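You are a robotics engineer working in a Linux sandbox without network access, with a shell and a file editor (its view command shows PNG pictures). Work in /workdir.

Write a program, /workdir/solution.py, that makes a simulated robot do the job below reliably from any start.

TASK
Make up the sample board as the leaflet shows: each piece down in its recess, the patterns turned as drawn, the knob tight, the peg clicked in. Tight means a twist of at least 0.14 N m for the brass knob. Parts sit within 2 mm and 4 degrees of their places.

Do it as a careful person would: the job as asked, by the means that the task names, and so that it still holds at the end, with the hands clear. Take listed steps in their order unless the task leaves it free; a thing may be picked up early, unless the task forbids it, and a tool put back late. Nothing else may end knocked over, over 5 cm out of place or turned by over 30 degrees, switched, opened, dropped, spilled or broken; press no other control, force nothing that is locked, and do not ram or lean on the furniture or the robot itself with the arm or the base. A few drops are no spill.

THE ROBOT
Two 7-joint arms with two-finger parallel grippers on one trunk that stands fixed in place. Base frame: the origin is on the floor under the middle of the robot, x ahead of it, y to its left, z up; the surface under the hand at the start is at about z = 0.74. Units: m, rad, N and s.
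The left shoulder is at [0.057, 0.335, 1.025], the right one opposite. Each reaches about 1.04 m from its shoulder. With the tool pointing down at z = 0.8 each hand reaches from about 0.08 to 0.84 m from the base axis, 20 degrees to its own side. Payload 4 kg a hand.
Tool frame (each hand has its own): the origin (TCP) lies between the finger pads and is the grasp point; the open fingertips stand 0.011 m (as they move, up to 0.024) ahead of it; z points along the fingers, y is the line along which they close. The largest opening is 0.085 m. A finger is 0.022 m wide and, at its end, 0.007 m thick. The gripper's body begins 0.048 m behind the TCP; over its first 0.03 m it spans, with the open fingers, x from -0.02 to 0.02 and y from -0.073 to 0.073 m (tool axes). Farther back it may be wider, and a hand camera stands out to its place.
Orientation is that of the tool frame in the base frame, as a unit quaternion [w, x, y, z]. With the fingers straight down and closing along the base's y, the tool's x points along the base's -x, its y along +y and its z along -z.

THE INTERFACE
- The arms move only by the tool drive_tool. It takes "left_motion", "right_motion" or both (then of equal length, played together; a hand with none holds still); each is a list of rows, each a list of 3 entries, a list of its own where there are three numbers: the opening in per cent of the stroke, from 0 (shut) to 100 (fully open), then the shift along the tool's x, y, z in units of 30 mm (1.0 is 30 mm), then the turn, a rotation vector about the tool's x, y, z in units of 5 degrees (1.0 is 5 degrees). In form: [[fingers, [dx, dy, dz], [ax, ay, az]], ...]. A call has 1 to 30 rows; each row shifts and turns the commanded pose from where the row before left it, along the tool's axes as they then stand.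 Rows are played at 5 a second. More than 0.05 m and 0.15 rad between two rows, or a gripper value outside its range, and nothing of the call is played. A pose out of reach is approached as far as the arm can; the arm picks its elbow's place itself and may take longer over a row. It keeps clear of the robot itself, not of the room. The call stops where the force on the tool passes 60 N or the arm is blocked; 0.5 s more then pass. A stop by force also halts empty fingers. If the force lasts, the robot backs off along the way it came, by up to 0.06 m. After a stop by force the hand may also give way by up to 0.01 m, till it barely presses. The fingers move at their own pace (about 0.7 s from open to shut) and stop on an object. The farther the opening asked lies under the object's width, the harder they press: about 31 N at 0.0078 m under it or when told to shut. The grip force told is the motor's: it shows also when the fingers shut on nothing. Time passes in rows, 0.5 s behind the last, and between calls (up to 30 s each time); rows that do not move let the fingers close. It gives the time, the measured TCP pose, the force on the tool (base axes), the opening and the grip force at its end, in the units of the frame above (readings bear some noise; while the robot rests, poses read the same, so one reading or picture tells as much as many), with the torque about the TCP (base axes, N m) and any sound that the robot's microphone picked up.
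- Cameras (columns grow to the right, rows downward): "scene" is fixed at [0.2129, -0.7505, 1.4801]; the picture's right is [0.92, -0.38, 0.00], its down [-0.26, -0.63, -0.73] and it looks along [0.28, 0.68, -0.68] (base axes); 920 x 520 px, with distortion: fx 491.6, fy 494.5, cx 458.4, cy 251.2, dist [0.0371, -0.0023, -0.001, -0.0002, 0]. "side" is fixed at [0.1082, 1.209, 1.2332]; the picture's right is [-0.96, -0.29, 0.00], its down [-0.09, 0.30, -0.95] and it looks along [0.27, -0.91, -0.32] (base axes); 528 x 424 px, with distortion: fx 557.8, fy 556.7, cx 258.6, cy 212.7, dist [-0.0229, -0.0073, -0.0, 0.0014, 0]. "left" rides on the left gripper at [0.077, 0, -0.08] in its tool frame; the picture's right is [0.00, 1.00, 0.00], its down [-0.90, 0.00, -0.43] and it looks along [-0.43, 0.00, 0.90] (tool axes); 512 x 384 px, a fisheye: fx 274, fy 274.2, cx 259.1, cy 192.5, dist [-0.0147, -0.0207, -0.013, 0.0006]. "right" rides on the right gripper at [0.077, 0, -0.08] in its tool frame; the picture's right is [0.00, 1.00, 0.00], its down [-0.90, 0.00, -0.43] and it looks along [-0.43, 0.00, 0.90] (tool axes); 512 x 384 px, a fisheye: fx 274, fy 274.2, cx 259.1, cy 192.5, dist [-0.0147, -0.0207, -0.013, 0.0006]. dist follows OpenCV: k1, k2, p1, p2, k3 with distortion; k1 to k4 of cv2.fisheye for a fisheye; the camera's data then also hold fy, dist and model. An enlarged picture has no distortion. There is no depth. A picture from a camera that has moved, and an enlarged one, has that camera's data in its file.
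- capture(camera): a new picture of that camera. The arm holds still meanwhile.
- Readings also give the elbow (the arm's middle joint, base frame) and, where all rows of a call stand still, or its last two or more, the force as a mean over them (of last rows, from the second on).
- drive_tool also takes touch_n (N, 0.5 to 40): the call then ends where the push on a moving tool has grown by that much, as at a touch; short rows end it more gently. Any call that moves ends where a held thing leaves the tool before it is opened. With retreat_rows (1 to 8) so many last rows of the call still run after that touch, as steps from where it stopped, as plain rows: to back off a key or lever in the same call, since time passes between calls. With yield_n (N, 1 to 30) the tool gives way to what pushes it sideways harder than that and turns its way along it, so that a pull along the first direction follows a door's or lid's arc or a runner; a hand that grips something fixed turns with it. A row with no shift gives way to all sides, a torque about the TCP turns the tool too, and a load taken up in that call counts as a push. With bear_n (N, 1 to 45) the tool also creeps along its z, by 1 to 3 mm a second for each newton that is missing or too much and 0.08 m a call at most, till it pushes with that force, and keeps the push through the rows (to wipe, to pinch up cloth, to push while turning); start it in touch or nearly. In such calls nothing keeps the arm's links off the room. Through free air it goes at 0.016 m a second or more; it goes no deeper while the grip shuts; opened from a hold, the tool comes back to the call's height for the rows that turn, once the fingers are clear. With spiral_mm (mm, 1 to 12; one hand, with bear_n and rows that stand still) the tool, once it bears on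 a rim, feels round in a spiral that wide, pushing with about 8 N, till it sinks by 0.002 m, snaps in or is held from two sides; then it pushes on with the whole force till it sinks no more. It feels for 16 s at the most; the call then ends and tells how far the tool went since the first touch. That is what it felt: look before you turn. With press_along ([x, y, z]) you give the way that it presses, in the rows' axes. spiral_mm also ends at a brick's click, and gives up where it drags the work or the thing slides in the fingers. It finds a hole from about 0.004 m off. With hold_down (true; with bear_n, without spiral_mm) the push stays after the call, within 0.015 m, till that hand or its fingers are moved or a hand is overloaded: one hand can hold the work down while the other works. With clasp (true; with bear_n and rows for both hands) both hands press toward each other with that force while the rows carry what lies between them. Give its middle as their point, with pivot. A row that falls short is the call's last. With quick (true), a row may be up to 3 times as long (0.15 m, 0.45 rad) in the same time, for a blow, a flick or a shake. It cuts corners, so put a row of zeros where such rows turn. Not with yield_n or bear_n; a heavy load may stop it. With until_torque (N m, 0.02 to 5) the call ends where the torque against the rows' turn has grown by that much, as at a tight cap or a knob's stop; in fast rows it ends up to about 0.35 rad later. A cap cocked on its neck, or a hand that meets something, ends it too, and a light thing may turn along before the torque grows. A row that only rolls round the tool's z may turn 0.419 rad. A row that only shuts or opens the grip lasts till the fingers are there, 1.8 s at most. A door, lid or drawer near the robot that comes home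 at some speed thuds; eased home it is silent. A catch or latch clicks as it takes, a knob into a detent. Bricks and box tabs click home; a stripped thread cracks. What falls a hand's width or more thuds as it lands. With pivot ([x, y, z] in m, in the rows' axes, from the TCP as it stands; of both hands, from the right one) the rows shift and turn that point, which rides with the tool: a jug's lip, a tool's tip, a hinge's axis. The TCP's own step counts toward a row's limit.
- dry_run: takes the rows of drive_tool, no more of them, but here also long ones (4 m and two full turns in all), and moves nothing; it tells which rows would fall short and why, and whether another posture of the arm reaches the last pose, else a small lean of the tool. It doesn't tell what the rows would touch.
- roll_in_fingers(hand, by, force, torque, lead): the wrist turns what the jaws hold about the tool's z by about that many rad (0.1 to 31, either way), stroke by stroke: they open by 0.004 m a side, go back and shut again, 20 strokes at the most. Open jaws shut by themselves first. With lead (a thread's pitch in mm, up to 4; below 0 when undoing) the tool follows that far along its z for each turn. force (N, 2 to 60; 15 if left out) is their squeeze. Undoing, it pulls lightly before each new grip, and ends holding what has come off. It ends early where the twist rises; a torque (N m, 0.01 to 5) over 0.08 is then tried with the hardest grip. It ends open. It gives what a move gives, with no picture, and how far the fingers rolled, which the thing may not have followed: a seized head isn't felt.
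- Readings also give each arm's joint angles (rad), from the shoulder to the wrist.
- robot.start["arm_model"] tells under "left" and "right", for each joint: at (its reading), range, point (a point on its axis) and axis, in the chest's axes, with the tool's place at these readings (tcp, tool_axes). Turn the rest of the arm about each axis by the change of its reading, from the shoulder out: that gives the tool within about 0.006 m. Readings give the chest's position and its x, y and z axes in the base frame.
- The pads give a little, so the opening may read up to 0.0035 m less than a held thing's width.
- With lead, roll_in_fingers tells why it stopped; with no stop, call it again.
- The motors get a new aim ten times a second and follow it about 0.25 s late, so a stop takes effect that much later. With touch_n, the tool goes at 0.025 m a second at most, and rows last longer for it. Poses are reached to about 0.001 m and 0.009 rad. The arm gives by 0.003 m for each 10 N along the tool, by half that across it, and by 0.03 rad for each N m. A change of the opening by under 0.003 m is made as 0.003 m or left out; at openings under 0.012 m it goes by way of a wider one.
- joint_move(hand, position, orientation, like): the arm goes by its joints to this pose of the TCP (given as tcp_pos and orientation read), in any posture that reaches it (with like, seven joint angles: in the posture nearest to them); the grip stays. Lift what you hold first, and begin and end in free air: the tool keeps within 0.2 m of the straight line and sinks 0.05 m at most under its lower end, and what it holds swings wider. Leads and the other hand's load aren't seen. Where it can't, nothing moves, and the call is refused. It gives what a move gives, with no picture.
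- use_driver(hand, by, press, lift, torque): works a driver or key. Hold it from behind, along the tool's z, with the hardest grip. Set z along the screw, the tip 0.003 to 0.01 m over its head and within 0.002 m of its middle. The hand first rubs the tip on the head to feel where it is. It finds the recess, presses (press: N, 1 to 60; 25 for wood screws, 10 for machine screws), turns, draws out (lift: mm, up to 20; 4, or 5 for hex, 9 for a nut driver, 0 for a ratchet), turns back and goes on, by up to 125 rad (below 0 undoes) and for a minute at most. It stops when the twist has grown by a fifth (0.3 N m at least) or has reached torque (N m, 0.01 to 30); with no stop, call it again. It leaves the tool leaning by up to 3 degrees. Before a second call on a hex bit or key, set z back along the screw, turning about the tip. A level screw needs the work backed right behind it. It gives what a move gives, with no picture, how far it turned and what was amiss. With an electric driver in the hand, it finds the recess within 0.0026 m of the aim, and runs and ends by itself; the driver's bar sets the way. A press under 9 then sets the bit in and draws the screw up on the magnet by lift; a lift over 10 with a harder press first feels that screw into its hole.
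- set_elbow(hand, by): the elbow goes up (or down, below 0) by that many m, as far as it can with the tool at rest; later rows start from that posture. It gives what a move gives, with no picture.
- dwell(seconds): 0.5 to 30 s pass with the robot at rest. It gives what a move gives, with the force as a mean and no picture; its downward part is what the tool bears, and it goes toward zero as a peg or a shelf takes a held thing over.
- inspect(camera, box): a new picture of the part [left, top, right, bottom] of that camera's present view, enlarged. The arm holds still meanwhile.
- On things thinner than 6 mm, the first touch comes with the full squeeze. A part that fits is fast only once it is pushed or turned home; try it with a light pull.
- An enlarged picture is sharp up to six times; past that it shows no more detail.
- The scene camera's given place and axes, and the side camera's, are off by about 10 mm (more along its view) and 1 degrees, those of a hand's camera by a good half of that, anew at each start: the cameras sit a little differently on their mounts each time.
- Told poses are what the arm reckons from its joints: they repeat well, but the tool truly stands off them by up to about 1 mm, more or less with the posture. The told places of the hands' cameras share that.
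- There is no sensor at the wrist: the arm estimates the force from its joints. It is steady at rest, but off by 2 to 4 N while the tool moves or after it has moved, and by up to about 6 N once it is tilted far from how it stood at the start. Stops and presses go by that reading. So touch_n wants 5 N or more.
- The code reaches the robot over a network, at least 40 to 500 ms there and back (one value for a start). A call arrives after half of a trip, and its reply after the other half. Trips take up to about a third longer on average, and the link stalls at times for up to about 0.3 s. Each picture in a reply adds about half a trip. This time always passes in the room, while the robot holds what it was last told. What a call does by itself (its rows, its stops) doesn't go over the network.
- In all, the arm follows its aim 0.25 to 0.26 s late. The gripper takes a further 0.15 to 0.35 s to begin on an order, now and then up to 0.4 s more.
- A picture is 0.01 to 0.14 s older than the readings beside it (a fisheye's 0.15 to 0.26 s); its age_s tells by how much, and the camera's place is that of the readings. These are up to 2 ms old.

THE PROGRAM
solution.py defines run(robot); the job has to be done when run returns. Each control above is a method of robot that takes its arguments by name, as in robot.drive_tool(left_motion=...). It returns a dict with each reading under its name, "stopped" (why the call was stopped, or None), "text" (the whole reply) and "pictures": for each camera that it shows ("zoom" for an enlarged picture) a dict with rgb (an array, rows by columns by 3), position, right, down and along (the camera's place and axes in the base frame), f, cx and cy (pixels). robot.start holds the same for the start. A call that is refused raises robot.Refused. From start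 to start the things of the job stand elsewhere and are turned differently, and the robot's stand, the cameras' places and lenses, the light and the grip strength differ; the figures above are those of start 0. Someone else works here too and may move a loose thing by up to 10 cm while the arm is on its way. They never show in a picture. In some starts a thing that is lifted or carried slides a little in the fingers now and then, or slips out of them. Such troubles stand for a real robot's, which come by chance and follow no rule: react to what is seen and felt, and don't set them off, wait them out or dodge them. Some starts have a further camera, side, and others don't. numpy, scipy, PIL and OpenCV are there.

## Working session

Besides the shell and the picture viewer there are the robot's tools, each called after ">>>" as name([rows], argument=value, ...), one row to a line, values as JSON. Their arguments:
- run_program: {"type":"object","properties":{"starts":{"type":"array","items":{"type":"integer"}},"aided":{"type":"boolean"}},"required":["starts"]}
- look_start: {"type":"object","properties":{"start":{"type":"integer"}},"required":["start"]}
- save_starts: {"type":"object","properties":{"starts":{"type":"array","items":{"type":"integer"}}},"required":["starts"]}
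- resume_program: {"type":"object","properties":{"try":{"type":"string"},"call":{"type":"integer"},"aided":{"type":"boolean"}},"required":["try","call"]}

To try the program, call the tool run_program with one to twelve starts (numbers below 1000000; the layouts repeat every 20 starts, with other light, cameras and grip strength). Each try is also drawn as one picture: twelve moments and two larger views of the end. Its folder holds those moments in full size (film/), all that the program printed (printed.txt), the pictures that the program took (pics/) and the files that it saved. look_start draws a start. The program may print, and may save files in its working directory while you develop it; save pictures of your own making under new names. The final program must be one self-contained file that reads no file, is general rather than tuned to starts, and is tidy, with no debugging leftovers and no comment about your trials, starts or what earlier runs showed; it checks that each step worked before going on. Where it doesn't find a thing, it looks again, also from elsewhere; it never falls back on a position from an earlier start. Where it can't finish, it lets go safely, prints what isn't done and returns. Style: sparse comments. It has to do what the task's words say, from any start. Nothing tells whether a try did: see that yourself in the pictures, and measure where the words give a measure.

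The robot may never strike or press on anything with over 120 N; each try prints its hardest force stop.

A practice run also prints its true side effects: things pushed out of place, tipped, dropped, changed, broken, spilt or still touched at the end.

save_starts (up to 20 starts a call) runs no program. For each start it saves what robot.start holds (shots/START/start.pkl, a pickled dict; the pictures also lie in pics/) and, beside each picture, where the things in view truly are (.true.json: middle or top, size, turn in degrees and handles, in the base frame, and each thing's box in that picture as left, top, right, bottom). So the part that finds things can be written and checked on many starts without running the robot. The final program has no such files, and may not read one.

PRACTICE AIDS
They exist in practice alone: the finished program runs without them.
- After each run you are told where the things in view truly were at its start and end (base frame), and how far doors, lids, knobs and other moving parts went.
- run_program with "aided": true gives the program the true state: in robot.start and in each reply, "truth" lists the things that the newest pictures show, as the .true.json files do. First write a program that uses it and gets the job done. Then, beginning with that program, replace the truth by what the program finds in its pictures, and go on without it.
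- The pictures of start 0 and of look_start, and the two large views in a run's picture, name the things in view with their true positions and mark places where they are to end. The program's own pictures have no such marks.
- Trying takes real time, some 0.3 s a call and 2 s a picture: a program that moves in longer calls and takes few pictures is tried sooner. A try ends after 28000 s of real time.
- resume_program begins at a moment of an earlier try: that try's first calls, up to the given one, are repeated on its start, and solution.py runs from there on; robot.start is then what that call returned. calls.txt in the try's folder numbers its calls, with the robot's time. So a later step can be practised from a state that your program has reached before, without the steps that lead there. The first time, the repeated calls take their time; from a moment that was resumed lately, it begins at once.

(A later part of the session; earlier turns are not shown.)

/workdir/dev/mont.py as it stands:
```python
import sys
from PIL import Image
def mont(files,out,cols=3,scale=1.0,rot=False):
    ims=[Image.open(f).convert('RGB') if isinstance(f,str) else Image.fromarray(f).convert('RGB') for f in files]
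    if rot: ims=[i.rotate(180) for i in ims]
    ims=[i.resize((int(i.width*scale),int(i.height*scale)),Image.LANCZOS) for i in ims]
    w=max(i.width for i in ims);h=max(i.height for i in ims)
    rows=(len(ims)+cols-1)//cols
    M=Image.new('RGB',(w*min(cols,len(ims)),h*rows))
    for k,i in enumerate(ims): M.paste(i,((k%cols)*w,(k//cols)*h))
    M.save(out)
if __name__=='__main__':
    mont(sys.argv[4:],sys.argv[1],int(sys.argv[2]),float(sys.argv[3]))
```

>>> run_program(starts=[131,132,133,134,135,136,137,138,139], aided=true)

```text
start 131: the program ran to its end; ended at 912 s after 404 calls; force stops 0; side effects: none; picture: runs/024_start131/film.png
truly, at the start (base frame, m): sample board middle [0.566, -0.062, 0.755], turned -89.0 degrees; white tile middle [0.425, 0.397, 0.752], turned 178.0 degrees; white tile middle [0.441, -0.409, 0.755], turned -112.0 degrees; white tile middle [0.472, 0.128, 0.755], turned -42.0 degrees; white tile middle [0.47, -0.267, 0.755], turned -48.0 degrees; white tile middle [0.469, 0.232, 0.755], turned 68.0 degrees; white tile middle [0.542, -0.291, 0.755], turned -90.0 degrees; white tile middle [0.552, 0.324, 0.755], turned -47.0 degrees; white tile middle [0.427, -0.522, 0.753], turned -63.0 degrees; brass trim middle [0.693, 0.253, 0.755], turned -90.0 degrees; patterned tile middle [0.651, 0.272, 0.755], turned 93.0 degrees; patterned tile middle [0.682, -0.256, 0.755], turned -158.0 degrees; patterned tile middle [0.563, 0.236, 0.755], turned -29.0 degrees; patterned tile middle [0.619, -0.522, 0.752], turned -69.0 degrees; cream paint sample middle [0.617, -0.29, 0.755], turned -90.0 degrees; yellow paint sample middle [0.618, 0.149, 0.755], turned -104.0 degrees
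truly, at the end (base frame, m): sample board middle [0.566, -0.062, 0.755], turned -89.0 degrees; white tile middle [0.517, -0.008, 0.76], turned 91.0 degrees; white tile middle [0.519, -0.108, 0.76], turned -89.0 degrees; white tile middle [0.455, -0.008, 0.76], turned -89.0 degrees; white tile middle [0.456, -0.058, 0.76], turned 1.0 degrees; white tile middle [0.516, 0.042, 0.76], turned 91.0 degrees; white tile middle [0.456, -0.108, 0.76], turned -89.0 degrees; white tile middle [0.455, 0.042, 0.76], turned -89.0 degrees; white tile middle [0.518, -0.057, 0.76], turned 1.0 degrees; brass trim middle [0.562, -0.029, 0.763], turned -89.0 degrees; patterned tile middle [0.608, -0.057, 0.76], turned 90.0 degrees; patterned tile middle [0.609, -0.107, 0.76], turned -179.0 degrees; patterned tile middle [0.607, -0.007, 0.76], turned -89.0 degrees; patterned tile middle [0.607, 0.044, 0.76], turned 0.0 degrees; cream paint sample middle [0.667, 0.036, 0.76], turned -89.0 degrees; yellow paint sample middle [0.668, -0.031, 0.76], turned -89.0 degrees
Setback: the trim is not down in its place
The sample board is made up.
sim 912 cpu 81

start 132: the program ran to its end; ended at 814 s after 350 calls; force stops 0; side effects: none; picture: runs/024_start132/film.png
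truly, at the start (base frame, m): sample board middle [0.466, -0.075, 0.755], turned -90.0 degrees; white tile middle [0.606, 0.18, 0.755], turned 101.0 degrees; white tile middle [0.593, -0.379, 0.755], turned 88.0 degrees; white tile middle [0.352, 0.147, 0.755], turned -120.0 degrees; white tile middle [0.361, -0.469, 0.755], turned 20.0 degrees; white tile middle [0.45, 0.226, 0.755], turned -86.0 degrees; white tile middle [0.443, -0.288, 0.755], turned -90.0 degrees; white tile middle [0.46, 0.355, 0.755], turned 106.0 degrees; white tile middle [0.473, -0.444, 0.755], turned -153.0 degrees; brass trim middle [0.605, 0.32, 0.755], turned 119.0 degrees; patterned tile middle [0.332, 0.221, 0.754], turned 5.0 degrees; patterned tile middle [0.316, -0.28, 0.752], turned -20.0 degrees; patterned tile middle [0.343, 0.306, 0.755], turned -88.0 degrees; patterned tile middle [0.443, -0.373, 0.755], turned -90.0 degrees; cream paint sample middle [0.35, -0.375, 0.755], turned -9.0 degrees; yellow paint sample middle [0.454, 0.158, 0.755], turned 174.0 degrees
truly, at the end (base frame, m): sample board middle [0.466, -0.075, 0.755], turned -90.0 degrees; white tile middle [0.356, 0.03, 0.76], turned 90.0 degrees; white tile middle [0.419, -0.07, 0.76], turned 90.0 degrees; white tile middle [0.418, -0.121, 0.76], turned 180.0 degrees; white tile middle [0.355, -0.12, 0.76], turned 90.0 degrees; white tile middle [0.418, 0.029, 0.76], turned -90.0 degrees; white tile middle [0.419, -0.021, 0.76], turned -90.0 degrees; white tile middle [0.356, -0.021, 0.76], turned 90.0 degrees; white tile middle [0.356, -0.07, 0.76], turned -90.0 degrees; brass trim middle [0.464, -0.046, 0.76], turned 90.0 degrees; patterned tile middle [0.508, -0.121, 0.76], turned 180.0 degrees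; patterned tile middle [0.508, -0.071, 0.76], turned 90.0 degrees; patterned tile middle [0.509, 0.03, 0.76], turned 0.0 degrees; patterned tile middle [0.508, -0.02, 0.76], turned -90.0 degrees; cream paint sample middle [0.569, 0.021, 0.76], turned 90.0 degrees; yellow paint sample middle [0.57, -0.046, 0.76], turned 90.0 degrees
The sample board is made up.
sim 814 cpu 70

start 133: the program ran to its end; ended at 861 s after 377 calls; force stops 0; side effects: none; picture: runs/024_start133/film.png
truly, at the start (base frame, m): sample board middle [0.488, 0.04, 0.755], turned -90.0 degrees; white tile middle [0.447, 0.426, 0.755], turned 153.0 degrees; white tile middle [0.388, -0.296, 0.755], turned 104.0 degrees; white tile middle [0.312, 0.25, 0.752], turned -140.0 degrees; white tile middle [0.365, -0.412, 0.755], turned 160.0 degrees; white tile middle [0.538, 0.3, 0.755], turned 31.0 degrees; white tile middle [0.419, -0.197, 0.755], turned -87.0 degrees; white tile middle [0.422, 0.259, 0.755], turned -170.0 degrees; white tile middle [0.427, -0.367, 0.755], turned -87.0 degrees; brass trim middle [0.533, 0.361, 0.755], turned -173.0 degrees; patterned tile middle [0.356, 0.328, 0.755], turned 70.0 degrees; patterned tile middle [0.344, -0.201, 0.755], turned -87.0 degrees; patterned tile middle [0.527, 0.225, 0.755], turned -80.0 degrees; patterned tile middle [0.58, -0.232, 0.755], turned 96.0 degrees; cream paint sample middle [0.583, -0.149, 0.755], turned -18.0 degrees; yellow paint sample middle [0.386, 0.503, 0.751], turned -8.0 degrees
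truly, at the end (base frame, m): sample board middle [0.488, 0.04, 0.755], turned -90.0 degrees; white tile middle [0.379, 0.044, 0.76], turned 90.0 degrees; white tile middle [0.44, 0.045, 0.76], turned 180.0 degrees; white tile middle [0.378, 0.145, 0.76], turned -180.0 degrees; white tile middle [0.44, 0.095, 0.76], turned 180.0 degrees; white tile middle [0.378, 0.095, 0.76], turned 0.0 degrees; white tile middle [0.379, -0.006, 0.76], turned -90.0 degrees; white tile middle [0.44, 0.144, 0.76], turned 179.0 degrees; white tile middle [0.44, -0.005, 0.76], turned 0.0 degrees; brass trim middle [0.486, 0.07, 0.76], turned 90.0 degrees; patterned tile middle [0.53, 0.145, 0.76], turned 0.0 degrees; patterned tile middle [0.53, -0.005, 0.76], turned -180.0 degrees; patterned tile middle [0.531, 0.095, 0.76], turned -90.0 degrees; patterned tile middle [0.53, 0.045, 0.76], turned 90.0 degrees; cream paint sample middle [0.591, 0.136, 0.76], turned 90.0 degrees; yellow paint sample middle [0.591, 0.07, 0.76], turned -90.0 degrees
The sample board is made up.
sim 861 cpu 81

start 134: the program ran to its end; ended at 900 s after 362 calls; force stops 0; side effects: none; picture: runs/024_start134/film.png
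truly, at the start (base frame, m): sample board middle [0.538, 0.04, 0.755], turned -90.0 degrees; white tile middle [0.562, 0.504, 0.754], turned -177.0 degrees; white tile middle [0.39, -0.274, 0.755], turned 24.0 degrees; white tile middle [0.384, 0.272, 0.753], turned 104.0 degrees; white tile middle [0.415, -0.351, 0.755], turned 104.0 degrees; white tile middle [0.496, 0.356, 0.755], turned -82.0 degrees; white tile middle [0.487, -0.207, 0.755], turned -89.0 degrees; white tile middle [0.396, 0.411, 0.755], turned -19.0 degrees; white tile middle [0.488, -0.409, 0.755], turned 83.0 degrees; brass trim middle [0.64, 0.402, 0.755], turned 101.0 degrees; patterned tile middle [0.421, 0.346, 0.755], turned -82.0 degrees; patterned tile middle [0.412, -0.209, 0.755], turned -89.0 degrees; patterned tile middle [0.507, 0.272, 0.755], turned -82.0 degrees; patterned tile middle [0.567, -0.276, 0.755], turned -96.0 degrees; cream paint sample middle [0.624, -0.169, 0.755], turned -160.0 degrees; yellow paint sample middle [0.625, 0.234, 0.754], turned -172.0 degrees
truly, at the end (base frame, m): sample board middle [0.538, 0.04, 0.755], turned -90.0 degrees; white tile middle [0.49, 0.095, 0.76], turned 90.0 degrees; white tile middle [0.428, 0.095, 0.76], turned 89.0 degrees; white tile middle [0.49, 0.044, 0.76], turned 0.0 degrees; white tile middle [0.49, -0.005, 0.76], turned -180.0 degrees; white tile middle [0.428, 0.145, 0.76], turned -90.0 degrees; white tile middle [0.428, -0.005, 0.76], turned -90.0 degrees; white tile middle [0.489, 0.144, 0.76], turned -90.0 degrees; white tile middle [0.428, 0.045, 0.76], turned 180.0 degrees; brass trim middle [0.535, 0.069, 0.76], turned 90.0 degrees; patterned tile middle [0.58, -0.005, 0.76], turned 180.0 degrees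; patterned tile middle [0.58, 0.045, 0.76], turned 90.0 degrees; patterned tile middle [0.58, 0.095, 0.76], turned -90.0 degrees; patterned tile middle [0.58, 0.145, 0.76], turned 0.0 degrees; cream paint sample middle [0.64, 0.137, 0.76], turned -90.0 degrees; yellow paint sample middle [0.641, 0.07, 0.76], turned -91.0 degrees
The sample board is made up.
sim 900 cpu 74

start 135: the program ran to its end; ended at 849 s after 384 calls; force stops 0; side effects: none; picture: runs/024_start135/film.png
truly, at the start (base frame, m): sample board middle [0.488, -0.06, 0.755], turned -90.0 degrees; white tile middle [0.324, 0.369, 0.755], turned 84.0 degrees; white tile middle [0.448, -0.515, 0.752], turned -70.0 degrees; white tile middle [0.323, 0.129, 0.755], turned 72.0 degrees; white tile middle [0.447, -0.333, 0.755], turned 147.0 degrees; white tile middle [0.434, 0.239, 0.755], turned -61.0 degrees; white tile middle [0.422, -0.257, 0.755], turned -96.0 degrees; white tile middle [0.408, 0.376, 0.755], turned 78.0 degrees; white tile middle [0.624, -0.49, 0.755], turned 180.0 degrees; brass trim middle [0.583, 0.203, 0.755], turned 72.0 degrees; patterned tile middle [0.346, 0.257, 0.755], turned -90.0 degrees; patterned tile middle [0.315, -0.248, 0.753], turned -57.0 degrees; patterned tile middle [0.43, 0.153, 0.755], turned -132.0 degrees; patterned tile middle [0.441, -0.433, 0.755], turned -160.0 degrees; cream paint sample middle [0.512, -0.282, 0.755], turned -89.0 degrees; yellow paint sample middle [0.501, 0.173, 0.755], turned -90.0 degrees
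truly, at the end (base frame, m): sample board middle [0.488, -0.06, 0.755], turned -90.0 degrees; white tile middle [0.44, 0.045, 0.76], turned 0.0 degrees; white tile middle [0.44, -0.055, 0.76], turned 0.0 degrees; white tile middle [0.378, -0.105, 0.76], turned 90.0 degrees; white tile middle [0.439, -0.105, 0.76], turned -180.0 degrees; white tile middle [0.378, 0.044, 0.76], turned -90.0 degrees; white tile middle [0.44, -0.005, 0.76], turned -90.0 degrees; white tile middle [0.378, -0.006, 0.76], turned 0.0 degrees; white tile middle [0.378, -0.055, 0.76], turned 0.0 degrees; brass trim middle [0.485, -0.03, 0.76], turned 90.0 degrees; patterned tile middle [0.53, 0.045, 0.76], turned 0.0 degrees; patterned tile middle [0.529, -0.055, 0.76], turned 90.0 degrees; patterned tile middle [0.53, -0.005, 0.76], turned -90.0 degrees; patterned tile middle [0.53, -0.106, 0.76], turned -180.0 degrees; cream paint sample middle [0.591, 0.036, 0.76], turned -90.0 degrees; yellow paint sample middle [0.591, -0.031, 0.76], turned -90.0 degrees
Setback: the white tile slipped out of the fingers
Setback: the white tile has slid too far in the fingers
The sample board is made up.
sim 849 cpu 90

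start 136: the program ran to its end; ended at 858 s after 371 calls; force stops 0; side effects: none; picture: runs/024_start136/film.png
truly, at the start (base frame, m): sample board middle [0.616, 0.05, 0.755], turned -93.0 degrees; white tile middle [0.483, 0.432, 0.755], turned 79.0 degrees; white tile middle [0.517, -0.297, 0.755], turned 112.0 degrees; white tile middle [0.477, 0.274, 0.754], turned 129.0 degrees; white tile middle [0.503, -0.211, 0.755], turned -85.0 degrees; white tile middle [0.6, 0.388, 0.755], turned 172.0 degrees; white tile middle [0.737, -0.265, 0.755], turned 175.0 degrees; white tile middle [0.591, 0.493, 0.755], turned -154.0 degrees; white tile middle [0.613, -0.401, 0.755], turned 138.0 degrees; brass trim middle [0.754, 0.44, 0.755], turned 160.0 degrees; patterned tile middle [0.519, 0.362, 0.755], turned -88.0 degrees; patterned tile middle [0.464, -0.145, 0.755], turned -21.0 degrees; patterned tile middle [0.597, 0.28, 0.755], turned -88.0 degrees; patterned tile middle [0.643, -0.326, 0.755], turned -76.0 degrees; cream paint sample middle [0.62, -0.166, 0.755], turned 38.0 degrees; yellow paint sample middle [0.658, 0.306, 0.755], turned -86.0 degrees
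truly, at the end (base frame, m): sample board middle [0.616, 0.05, 0.755], turned -93.0 degrees; white tile middle [0.506, 0.061, 0.76], turned -3.0 degrees; white tile middle [0.571, 0.107, 0.76], turned 177.0 degrees; white tile middle [0.573, 0.157, 0.76], turned 86.0 degrees; white tile middle [0.565, 0.007, 0.76], turned -93.0 degrees; white tile middle [0.509, 0.111, 0.76], turned 177.0 degrees; white tile middle [0.568, 0.057, 0.76], turned 177.0 degrees; white tile middle [0.512, 0.161, 0.76], turned 177.0 degrees; white tile middle [0.504, 0.01, 0.76], turned 177.0 degrees; brass trim middle [0.615, 0.08, 0.76], turned 87.0 degrees; patterned tile middle [0.655, 0.003, 0.76], turned 177.0 degrees; patterned tile middle [0.663, 0.152, 0.76], turned -3.0 degrees; patterned tile middle [0.66, 0.102, 0.76], turned -93.0 degrees; patterned tile middle [0.658, 0.052, 0.76], turned 87.0 degrees; cream paint sample middle [0.724, 0.141, 0.76], turned 87.0 degrees; yellow paint sample middle [0.72, 0.074, 0.76], turned -93.0 degrees
Setback: the fingers did not get hold of the patterned tile
The sample board is made up.
sim 858 cpu 73

start 137: the program ran to its end; ended at 954 s after 413 calls; force stops 0; side effects: none; picture: runs/024_start137/film.png
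truly, at the start (base frame, m): sample board middle [0.438, -0.06, 0.755], turned -90.0 degrees; white tile middle [0.33, 0.396, 0.755], turned -65.0 degrees; white tile middle [0.564, -0.361, 0.755], turned -122.0 degrees; white tile middle [0.298, 0.16, 0.755], turned -124.0 degrees; white tile middle [0.281, -0.437, 0.755], turned 172.0 degrees; white tile middle [0.399, 0.253, 0.755], turned 25.0 degrees; white tile middle [0.399, -0.256, 0.755], turned -158.0 degrees; white tile middle [0.426, 0.38, 0.755], turned 103.0 degrees; white tile middle [0.411, -0.349, 0.755], turned 91.0 degrees; brass trim middle [0.558, 0.292, 0.755], turned 58.0 degrees; patterned tile middle [0.268, 0.291, 0.752], turned -173.0 degrees; patterned tile middle [0.318, -0.25, 0.755], turned -55.0 degrees; patterned tile middle [0.383, 0.186, 0.755], turned -98.0 degrees; patterned tile middle [0.576, -0.524, 0.751], turned 1.0 degrees; cream paint sample middle [0.54, -0.249, 0.755], turned -103.0 degrees; yellow paint sample middle [0.487, 0.141, 0.755], turned -61.0 degrees
truly, at the end (base frame, m): sample board middle [0.438, -0.06, 0.755], turned -90.0 degrees; white tile middle [0.328, -0.005, 0.76], turned 180.0 degrees; white tile middle [0.39, -0.105, 0.76], turned -90.0 degrees; white tile middle [0.39, -0.055, 0.76], turned 180.0 degrees; white tile middle [0.328, -0.105, 0.76], turned -90.0 degrees; white tile middle [0.39, 0.044, 0.76], turned 0.0 degrees; white tile middle [0.328, -0.056, 0.76], turned -90.0 degrees; white tile middle [0.329, 0.045, 0.76], turned 90.0 degrees; white tile middle [0.39, -0.005, 0.76], turned 90.0 degrees; brass trim middle [0.435, -0.03, 0.76], turned 90.0 degrees; patterned tile middle [0.481, -0.105, 0.76], turned 180.0 degrees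; patterned tile middle [0.48, 0.044, 0.76], turned -1.0 degrees; patterned tile middle [0.48, -0.006, 0.76], turned -90.0 degrees; patterned tile middle [0.479, -0.056, 0.76], turned 90.0 degrees; cream paint sample middle [0.542, 0.036, 0.76], turned -90.0 degrees; yellow paint sample middle [0.541, -0.03, 0.76], turned -90.0 degrees
Setback: the fingers did not get hold of the white tile
The sample board is made up.
sim 953 cpu 85

start 138: the program ran to its end; ended at 881 s after 387 calls; force stops 0; side effects: none; picture: runs/024_start138/film.png
truly, at the start (base frame, m): sample board middle [0.488, -0.01, 0.755], turned -90.0 degrees; white tile middle [0.36, 0.404, 0.755], turned 90.0 degrees; white tile middle [0.59, -0.465, 0.752], turned 100.0 degrees; white tile middle [0.327, 0.185, 0.755], turned 107.0 degrees; white tile middle [0.363, -0.468, 0.755], turned -114.0 degrees; white tile middle [0.444, 0.303, 0.755], turned -95.0 degrees; white tile middle [0.397, -0.22, 0.755], turned 119.0 degrees; white tile middle [0.515, 0.217, 0.755], turned 72.0 degrees; white tile middle [0.331, -0.348, 0.755], turned 164.0 degrees; brass trim middle [0.623, 0.257, 0.755], turned -85.0 degrees; patterned tile middle [0.527, 0.4, 0.755], turned -52.0 degrees; patterned tile middle [0.398, -0.313, 0.755], turned -164.0 degrees; patterned tile middle [0.441, 0.187, 0.755], turned -175.0 degrees; patterned tile middle [0.423, -0.386, 0.755], turned -67.0 degrees; cream paint sample middle [0.508, -0.211, 0.755], turned 13.0 degrees; yellow paint sample middle [0.38, 0.305, 0.755], turned -109.0 degrees
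truly, at the end (base frame, m): sample board middle [0.425, -0.001, 0.755], turned -91.0 degrees; white tile middle [0.316, 0.105, 0.76], turned -1.0 degrees; white tile middle [0.376, -0.046, 0.76], turned 180.0 degrees; white tile middle [0.315, -0.044, 0.76], turned 90.0 degrees; white tile middle [0.377, 0.004, 0.76], turned -1.0 degrees; white tile middle [0.378, 0.105, 0.76], turned -91.0 degrees; white tile middle [0.316, 0.055, 0.76], turned 179.0 degrees; white tile middle [0.314, 0.005, 0.76], turned -1.0 degrees; white tile middle [0.377, 0.055, 0.76], turned -91.0 degrees; brass trim middle [0.422, 0.036, 0.763], turned -91.0 degrees; patterned tile middle [0.468, 0.054, 0.76], turned -91.0 degrees; patterned tile middle [0.467, 0.003, 0.76], turned 90.0 degrees; patterned tile middle [0.467, -0.047, 0.76], turned 179.0 degrees; patterned tile middle [0.468, 0.104, 0.76], turned -1.0 degrees; cream paint sample middle [0.529, 0.095, 0.76], turned 90.0 degrees; yellow paint sample middle [0.528, 0.028, 0.76], turned -91.0 degrees
Setback: the board has been moved
The sample board is made up.
sim 880 cpu 87

start 139: the program ran to its end; ended at 882 s after 399 calls; force stops 0; side effects: none; picture: runs/024_start139/film.png
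truly, at the start (base frame, m): sample board middle [0.588, -0.01, 0.755], turned -90.0 degrees; white tile middle [0.414, 0.392, 0.752], turned -37.0 degrees; white tile middle [0.447, -0.313, 0.755], turned -115.0 degrees; white tile middle [0.447, 0.243, 0.755], turned -91.0 degrees; white tile middle [0.722, -0.463, 0.752], turned -134.0 degrees; white tile middle [0.706, 0.165, 0.754], turned 89.0 degrees; white tile middle [0.526, -0.212, 0.755], turned 88.0 degrees; white tile middle [0.491, 0.38, 0.755], turned 61.0 degrees; white tile middle [0.547, -0.428, 0.755], turned -69.0 degrees; brass trim middle [0.739, 0.358, 0.754], turned 121.0 degrees; patterned tile middle [0.468, 0.303, 0.755], turned -90.0 degrees; patterned tile middle [0.708, -0.349, 0.755], turned -16.0 degrees; patterned tile middle [0.527, 0.236, 0.755], turned 92.0 degrees; patterned tile middle [0.45, -0.229, 0.755], turned 3.0 degrees; cream paint sample middle [0.418, -0.43, 0.753], turned -13.0 degrees; yellow paint sample middle [0.619, 0.204, 0.755], turned 37.0 degrees
truly, at the end (base frame, m): sample board middle [0.588, -0.01, 0.755], turned -90.0 degrees; white tile middle [0.541, 0.045, 0.76], turned -90.0 degrees; white tile middle [0.54, -0.055, 0.76], turned -90.0 degrees; white tile middle [0.478, 0.045, 0.76], turned -90.0 degrees; white tile middle [0.541, -0.005, 0.76], turned -90.0 degrees; white tile middle [0.54, 0.095, 0.76], turned 90.0 degrees; white tile middle [0.478, -0.055, 0.76], turned 90.0 degrees; white tile middle [0.478, 0.095, 0.76], turned 0.0 degrees; white tile middle [0.479, -0.006, 0.76], turned 0.0 degrees; brass trim middle [0.585, 0.025, 0.763], turned 90.0 degrees; patterned tile middle [0.631, 0.044, 0.76], turned -90.0 degrees; patterned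 tile middle [0.63, 0.095, 0.76], turned 0.0 degrees; patterned tile middle [0.63, -0.005, 0.76], turned 90.0 degrees; patterned tile middle [0.63, -0.055, 0.76], turned -180.0 degrees; cream paint sample middle [0.691, 0.086, 0.76], turned -90.0 degrees; yellow paint sample middle [0.692, 0.02, 0.76], turned 90.0 degrees
Setback: the trim is not down in its place
The sample board is made up.
sim 882 cpu 85
```

```bash
cd /workdir/runs && for s in 131 138 139; do echo == $s; awk '/PICK .* trim/{p=1} /PICK .* white/{if(p)exit} p' 024_start$s/notes.txt | cut -c1-200; done; echo; for d in 024_start13[2-7] 021_* 020_*; do echo == $d; awk '/PICK .* trim/{p=1} /PICK .* white/{if(p)exit} p' $d/notes.txt | grep -E "held|touch|seated" | cut -c1-120; done
```

```text
== 131
  134 PICK left trim [693.2 252.6 754.8] lean 0 1.00
  138  refind 0.93 [-0.1  0.3 -0.2] 0.71 0.44
  143  grip False 12.00 [-0.5 -1.1  1.1] [-0.1  0.2  0.4] 0.00
  146  held 0.90 [-2.2  0.3 -0.4] [0.  1.  0.2]
  146  board 0.94 [-0.3 -0.1  0. ] [ 1.6 -0.5 -0.2]
  150  touch [-0.3  0.4  1.7] [ 0.7 -0.  -0.1] [-1.1  0.   3.1]
  152  seated 0.92 [-0.4  0.3  1.2] 5.10 2.27 True
  158  seated 0.89 [-1.   1.4  0.2] 3.09 2.33 True
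  158 TROUBLE the trim is not down in its place
  162 seek 0.78 [-0.3 -0.2  1.2]
  171   found trim [561.8 -29.1 762.1] 1.58
  171 missing []
  171 ADOPT trim
  180  seated 0.83 [-1.  -0.8 -0.8] 1.66 1.99 True
== 138
  156 PICK left trim [622.6 255.9 754.1] lean 0 0.00
  160  refind 0.85 [-0.8  0.8 -0.5] 1.61 4.85
  165  grip False 12.00 [1.1 0.9 2.3] [-0.   0.9 -0.6] 0.00
  168  held 0.90 [-5.9 -0.3  1.9] [-0.  -0.7  0.1]
  168  board 0.93 [-0.5  0.1 -0.1] [ 1.1  1.  -0.3]
  172  touch [-0.  -0.1  1. ] [ 0.1  0.2 -0. ] [-1.1 -0.4  0.7]
  175  seated 0.92 [-0.1 -0.3 -1.7] 2.82 2.64 True
  181  seated 0.88 [-0.6 -0.9 -3.3] 0.45 2.26 True
== 139
  134 PICK left trim [738.8 357.6 753. ] lean 0 0.00
  139  refind 0.84 [ 0.5 -0.3  0.4] 4.23 3.63
  144  grip False 12.40 [ 0.8  0.9 -0.5] [ 0.2 -0.4 -0.7] 0.00
  147  held 0.91 [1.1 0.2 1. ] [0.  2.9 0.2]
  147  board 0.92 [-0.3  0.5  0.4] [ 1.6 -0.8 -7.5]
  151  touch [-0.6  0.   2.9] [0.4 0.2 0.1] [ 1.4 -0.5 -0.3]
  152  held 0.88 [-8.6 -0.1  0.5] [-0.   2.5 -0.2]
  152  board 0.93 [0.1 0.3 0.1] [ 2.  -0.3 -8.3]
  156  touch [-0.1 -0.1  1.3] [ 0.2 -0.2 -0. ] [ 2.6 -0.8  2.2]
  158  seated 0.92 [ 0.7  0.1 -1.2] 5.87 4.13 True
  164  seated 0.85 [-0.2 -0.7 -1.8] 4.46 3.74 True
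  164 TROUBLE the trim is not down in its place
  167 seek 0.80 [ 0.  -0.7 -0.1]
  176   found trim [585.   29.8 762.3] 1.55
  176 missing []
  176 PICK left trim [585.   29.8 762.3] lean 0 0.00
  183  refind 0.91 [-0.4  0.2  0.4] 1.55 1.46
  188  grip False 11.90 [ 3.1 -1.3  0.5] [ 0.2  0.5 -0.6] 0.00
  189  held 0.91 [-4.7 -0.1  0.7] [-0.   2.7 -0. ]
  189  board 0.92 [0.3 0.3 0.2] [ 1.5 -0.2 -8.5]
  193  touch [-0.4 -0.3  1.8] [ 0.4 -0.1  0.2] [ 1.8  0.9 -0.8]
  195  seated 0.94 [ 0.7 -0.5  0.1] 4.14 2.35 True
  201  seated 0.93 [-1.6 -0.  -5.2] -2.04 8.41 True

== 024_start132
  143  held 0.95 [0.8 0.  0. ] [ 0.   1.8 -0.1]
  148  touch [ 0.5 -0.4  0.1] [-0.1  0.1  0. ] [-0.8  1.2  2.3]
  150  seated 0.94 [ 0.4 -0.3 -0.4] 0.29 0.41 True
== 024_start133
  150  held 0.93 [-0.1 -0.4 -1.3] [-0.  -0.1  0.7]
  154  touch [0.4 0.5 0.7] [-0.2 -0.   0. ] [-0.4  1.1  2.6]
  157  seated 0.94 [ 1.   0.5 -0.1] -0.13 0.18 True
== 024_start134
  159  held 0.91 [-0.2 -0.1 -0.9] [-0.   1.6  0.1]
  163  touch [ 1.2 -0.2  6.1] [-0.5 -0.  -0.1] [0.4 1.2 1.9]
  164  held 0.92 [-0.5  0.2  2.4] [0.  1.1 0.1]
  169  touch [-0.2  0.1 -1.1] [ 0.  -0.1 -0. ] [0.5 1.7 2.4]
  172  seated 0.94 [ 0.4 -0.7  0.4] 0.58 0.13 True
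== 024_start135
  149  held 0.88 [ 0.2 -0.1  0.8] [-0.   1.1 -0.1]
  153  touch [ 0.2 -0.3 -0.2] [-0.2 -0.   0. ] [0.4 0.8 1.4]
  156  seated 0.94 [ 0.9 -0.8 -0. ] 0.75 0.48 True
== 024_start136
  150  held 0.94 [-0.1  0.   0.8] [ 0.   2.2 -0.1]
  154  touch [ 0.4  0.  -1. ] [-0.3 -0.1 -0. ] [-0.1 -0.9  0.4]
  157  seated 0.93 [ 0.7  0.1 -1. ] 0.41 0.81 True
== 024_start137
  153  held 0.92 [-0.2 -0.4 -1. ] [-0.   0.3  0.2]
  157  touch [-0.3  0.   0.8] [ 0.1  0.1 -0. ] [0.2 0.2 1.1]
  160  seated 0.92 [ 0.1  0.4 -2. ] -0.65 0.79 True
== 021_start123
  205  held 0.87 [-0.3  0.1 -1.1] [ 0.   0.5 -0. ]
  210  touch [0.2 0.1 1.3] [-0.3 -0.  -0.2] [0.4 0.9 3.1]
  214  seated 0.88 [-0.2  0.6 -2.9] -1.20 1.03 True
== 021_start125
  135  held 0.85 [ 0.2 -0.2 -0.3] [-0.   0.1  0.3]
  139  touch [0.3 0.3 0.2] [ 0.  -0.  -0.1] [-0.2  0.9  0.7]
  141  seated 0.90 [0.1 0.8 0.2] 0.65 0.30 True
== 021_start46
  169  held 0.92 [-0.4 -0.1 -1.9] [-0.   1.1  0. ]
  174  touch [ 0.5 -0.1  1.7] [ 0.1 -0.2  0.1] [-1.1  0.9  1.2]
  177  seated 0.95 [ 0.4 -0.8 -0.7] 1.14 1.07 True
== 021_start50
  162  held 0.94 [ 1.1  0.2 -0.8] [ 0.   1.  -0.2]
  166  touch [-0.1  0.4  1.3] [-0.5  0.1  0.2] [ 0.  -1.3  0.3]
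  168  seated 0.93 [-0.4  1.  -3.1] -0.85 1.35 True
== 020_start120
  141  held 0.94 [0.3 0.3 2.6] [ 0.   2.9 -0.1]
  146  touch [ 0.5 -0.  -2. ] [ 0.4 -0.2 -0.2] [-0.6  1.2  2.8]
  149  seated 0.92 [ 1.3  0.3 -0.2] 0.18 1.08 True
== 020_start121
  140  held 0.93 [1.2 0.1 3.1] [ 0.   3.  -0.2]
  145  touch [ 0.2 -0.4 -1.2] [ 0.4 -0.1 -0. ] [ 0.5 -1.4  1.9]
  148  seated 0.90 [-0.5  0.1 -1.1] 0.55 0.98 True
== 020_start122
  131  held 0.91 [ 0.8 -0.  -1.5] [-0.   0.2 -0. ]
  135  touch [0.  0.2 0.9] [-0.2 -0.1 -0. ] [ 1.2  0.4 -0.1]
  138  seated 0.93 [ 0.6 -0.8 -0.6] 0.19 0.57 True
== 020_start123
  216  held 0.90 [ 0.1 -0.  -0.6] [-0.  -0.2 -0.1]
  221  touch [ 0.5 -0.3  0.5] [ 0.1 -0.1  0. ] [0.2 0.4 2.2]
  225  seated 0.90 [ 0.2 -0.2 -1.1] 0.30 0.81 True
== 020_start124
  118  held 0.96 [-0.2 -0.2  0.4] [-0.   1.6  0.1]
  122  touch [0.4 0.1 0.3] [-0.2 -0.  -0.1] [-0.6  0.5  2.6]
  125  seated 0.95 [-0.4 -0.7 -0.7] -0.38 0.22 True
== 020_start125
  125  held 0.85 [ 0.3  0.1 -1.4] [0.  0.1 0.1]
  129  touch [0.6 0.  2. ] [ 0.  -0.1 -0. ] [ 0.5  0.1 -0.5]
  131  seated 0.89 [ 0.5 -0.5  0.3] 0.95 0.42 True
== 020_start126
  123  held 0.92 [ 0.7 -0.2 -5.4] [-0. -2.  0.]
  126  held 0.83 [ 0.5 -0.1  5.4] [-0.   2.4  0.2]
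  130  touch [ 0.2  0.2 -0.2]
  145  held 0.95 [ 0.4  0.1 -0.5] [ 0.   2.2 -0. ]
  149  touch [-0.2 -0.1 -0.4] [ 0.3 -0.2 -0.1] [-0.5 -0.2  1.3]
  152  seated 0.92 [-0.5  0.7 -0.8] -0.35 0.33 True
== 020_start127
  131  held 0.87 [-0.2 -0.1 -1. ] [-0.   0.4  0.3]
  135  touch [0.2 0.3 1.5] [ 0.2  0.  -0. ] [ 1.   1.2 -0.4]
  137  seated 0.93 [-0.2  1.  -1.1] -0.48 0.39 True
== 020_start128
  152  held 0.89 [ 1.2 -0.1 -0.2] [-0.  -0.8 -0. ]
  156  touch [-0.1 -0.1  0.2] [ 0.3 -0.2  0.1] [1.1 0.1 1.5]
  159  seated 0.92 [-0.1  0.7 -3. ] 0.24 1.88 True
== 020_start129
  162  held 0.91 [-0.3  0.2 -1. ] [ 0.   1.3 -0.2]
  166  touch [0.2 0.  0.8] [-0.4 -0.3 -0. ] [-0.5 -0.5  1.3]
  169  seated 0.92 [-1.2  0.4 -1.1] 0.45 0.93 True
== 020_start130
  139  held 0.94 [ 0.4 -0.1  0.2] [-0.  -0.6 -0. ]
  143  touch [ 0.  -0.   0.2] [ 0.3  0.2 -0.2] [0.5 0.1 0.2]
  146  seated 0.90 [-0.9 -0.7 -1.7] 0.05 1.77 True
== 020_start50
  124  held 0.92 [ 1.3 -0.2 -0.1] [-0.  -0.4 -0. ]
  128  touch [-0.3  0.1 -0.2] [ 0.  0. -0.] [0.  0.8 0.9]
  130  seated 0.94 [-0.7 -0.1 -2.6] 0.67 1.90 True
```

```bash
cd /workdir/dev && cat show.py lib.py t61.py; ls /workdir/runs/024_start138 /workdir/runs/024_start138/film
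```

```text
# usage: show.py run:t[,t..][:crop] ...
exec(open('/workdir/dev/lib.py').read())
ims=[];N=int(__import__("os").environ.get("N",380))
for a in sys.argv[1:]:
    a=a.split(':');V,_=load(glob.glob(f'/workdir/runs/{a[0]}')[0])
    for t in a[1].split(','):
        v=min(V,key=lambda v:abs(v.e['time']-float(t)))
        items=([(SHAPES[v.e['kind']],v.e['fit'])] if 'fit' in v.e and 'kind' in v.e else [])+([(RIMS,v.e['board'],(0,255,0)),(STUD,v.e['board']@STUD_PLACE,(0,255,0))] if 'board' in v.e else [])
        im=draw(v,items,k=2)
        if len(a)>2:
            c=v.project(v.e['fit'][:3,3])*2 if 'fit' in v.e else v.extent*1.;w=int(v.f*2*float(a[2]));im=cv2.getRectSubPix(im,(w,w),(float(c[0]),float(c[1])))
        im=cv2.resize(im,(N,N),interpolation=cv2.INTER_AREA);cv2.putText(im,'%s %.0f'%(v.e['tag'],v.e['time']),(4,14),0,.5,(255,0,255));ims.append(im)
while len(ims)>4 and len(ims)%4: ims.append(ims[0]*0)
cv2.imwrite('/tmp/a.png',np.vstack([np.hstack(ims[i:i+4]) for i in range(0,len(ims),4)])[...,::-1])
import glob,sys,pickle,json,time
for _f in sorted(glob.glob('/workdir/dev/p[0-9]*_*.py')): exec(compile(open(_f).read(),_f,'exec'))
STANCE=[]
note=lambda *a:None
keep=tag=lambda *a,**k:None
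sys.path.insert(0,'/workdir/dev')
from mont import mont
np.set_printoptions(precision=2,suppress=True,linewidth=170)
def truth(s):
    seen={}
    for f in glob.glob(f'/workdir/shots/{s%20}/pics/*.true.json'):
        for t in json.load(open(f))['things']: seen[(t['name'],tuple(t['centre']))]=t
    return list(seen.values())
def draw(view,items,im=None,k=1):
    im=cv2.resize(view.rgb,None,fx=k,fy=k,interpolation=cv2.INTER_CUBIC) if im is None else im
    for it in items:
        shape,T=it[:2];col=it[2] if len(it)>2 else (255,0,0)
        p,_=shape.edges(apply(inv(T),view.eye))
        for u,v in (view.project(apply(T,p))+.5)*k-.5:
            if 0<=u<im.shape[1]-1 and 0<=v<im.shape[0]-1: cv2.circle(im,(int(round(u)),int(round(v))),1 if k>1 or view.f>600 else 0,col,-1)
    return im
def load(folder):
    LOG,extra=pickle.load(open(folder+'/log.pkl','rb'))
    N={k.split()[0]:k for k in SHAPES};n=lambda k:N[k.split()[0]]
    for e in LOG:
        if 'kind' in e: e['kind']=n(e['kind'])
        if e.get('bench'): e['bench']=(*e['bench'][:3],*[[(n(k),T) for k,T in l] for l in e['bench'][3:]])
    fs=sorted(glob.glob(folder+'/pics/*zoom.png'),key=lambda f:int(f.split('/')[-1].split('_')[0]));out=[]
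    for e,f in zip(LOG,fs):
        c=json.load(open(f[:-3]+'json'));c['rgb']=cv2.imread(f)[...,::-1].copy()
        v=View(c,e.get('gain',1.));v.tool=e['tool'];v.T=v.tool@MOUNT@e['correction'];v.blockers=hand_solids(v.tool,e['opening']);v.e=e;v.file=f;out.append(v)
    return out,extra
def survey(s):
    return load(glob.glob(f'/workdir/runs/00[567]_start{s}')[0])
def crop(view,items,half=55,k=2.5):
    im=draw(view,items,k=k);c=np.round(view.project(items[0][1][:3,3])*k).astype(int);h=int(half*k)
    return cv2.getRectSubPix(im,(2*h,2*h),(float(c[0]),float(c[1])))
def balanced(s):
    V,B=survey(s)
    for h in B:
        if h not in('left','right'): continue
        P=raster(B[h],.13,.13,.005)
        g=0.37*255/np.median(np.vstack([sample(v.rgb,v.project(P))[v.sees(P)] for v in V if v.e['tag']=='cal' and v.e['hand']==h]),axis=0)
        for v in V:
            if v.e['hand']==h: v.gain=g
    return V,B
def planpic(plan,bench):
    im=np.clip(cv2.cvtColor(plan.lab,cv2.COLOR_Lab2RGB)*290,0,255).astype('u1')
    px=lambda P:(apply(inv(plan.frame),P)[...,:2]/plan.step+np.array(plan.seen.shape[::-1])//2).round().astype(np.int32)
    for sh,T in bench.solids():
        for part in sh.parts: cv2.polylines(im,[cv2.convexHull(px(apply(T,part)))],True,(255,0,0))
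    for p in bench.loose:
        if p.kind=='patterned': cv2.circle(im,tuple(px(apply(p.T,(.02,.02,0)))),3,(0,0,255),-1)
    im=im[::-1].copy()
    for p in bench.loose:
        u,v=px(p.place);cv2.putText(im,p.kind[:2]+'%d'%(tilt(p.T)/DEG),(u-14,len(im)-v+4),0,.38,(0,0,200) if p.kind!='peg' else (0,255,255))
    return im
def bench(s):
    B,m,l,p=pickle.load(open(f'/tmp/bench{s}.pkl','rb'));b=Bench(B);b.mats=[(Slab(*z/MM,spacing=.01),T) for z,T in m];b.leaflet=[(LEAFLET,T) for T in l];b.loose=[Part({k.split()[0]:k for k in SHAPES}[q[0]],q[1]) for q in p];return b
def bench_of(v):
    B,m,l,p,f=v.e['bench'];b=Bench(B);b.mats=[(Slab(*z/MM,spacing=.01),T) for z,T in m];b.leaflet=[(LEAFLET,T) for T in l];b.loose=[Part(*q) for q in p];b.fitted=[Part(*q) for q in f];return b
exec(open('lib.py').read())
import types
class H: pass
rows=[]
for d in sorted(glob.glob('../runs/02[01]_*'))[int(sys.argv[1])::2]:
    V,_=load(d)
    for v in V:
        e=v.e
        if e['tag']!='hover' or e['kind'] in LYING or e['time']>900 or 'board' not in e: continue
        out=[]
        for mask in (0,1):
            v.blockers=hand_solids(v.tool,e['opening']);v.cache.pop('clear',None)
            j=H();j.bench=bench_of(v);full=bench_of(v)
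            if not mask: j.bench.fitted=[]
            h=H();h.part=Part(e['kind'],e['T']);h.at=v.tool;g=h.grasp=inv(v.tool)@e['T'];h.look=lambda *a:v
            N=[];note=lambda *a:N.append(a)
            _,held=Job.see_held(j,h,.085);B,bs=full.board_in(v,[(h.part.shape,held)])
            out.append([N[0][1],N[0][2][0],N[0][2][2],N[0][3][1],bs,*(B-full.board)[:2,3]/MM])
        rows.append((d[-8:],round(e['time']),e['kind'],np.array(out)));v.cache.clear()
pickle.dump(rows,open('/tmp/held%s.pkl'%sys.argv[1],'wb'))
/workdir/runs/024_start138:
calls.txt
film
film.png
joints.npy
log.pkl
notes.txt
pics
printed.txt
solution.py
texts.txt

/workdir/runs/024_start138/film:
00_0s.png
01_23s.png
02_50s.png
03_87s.png
04_156s.png
05_196s.png
06_243s.png
07_307s.png
08_382s.png
09_530s.png
10_687s.png
11_881s.png
```

```bash
cd /workdir/dev && export OMP_NUM_THREADS=1 OPENBLAS_NUM_THREADS=1 && N=500 python3 show.py '024_start138:160,168,175,181' '024_start139:147,152,158,164'
```

```text
(no output)
```

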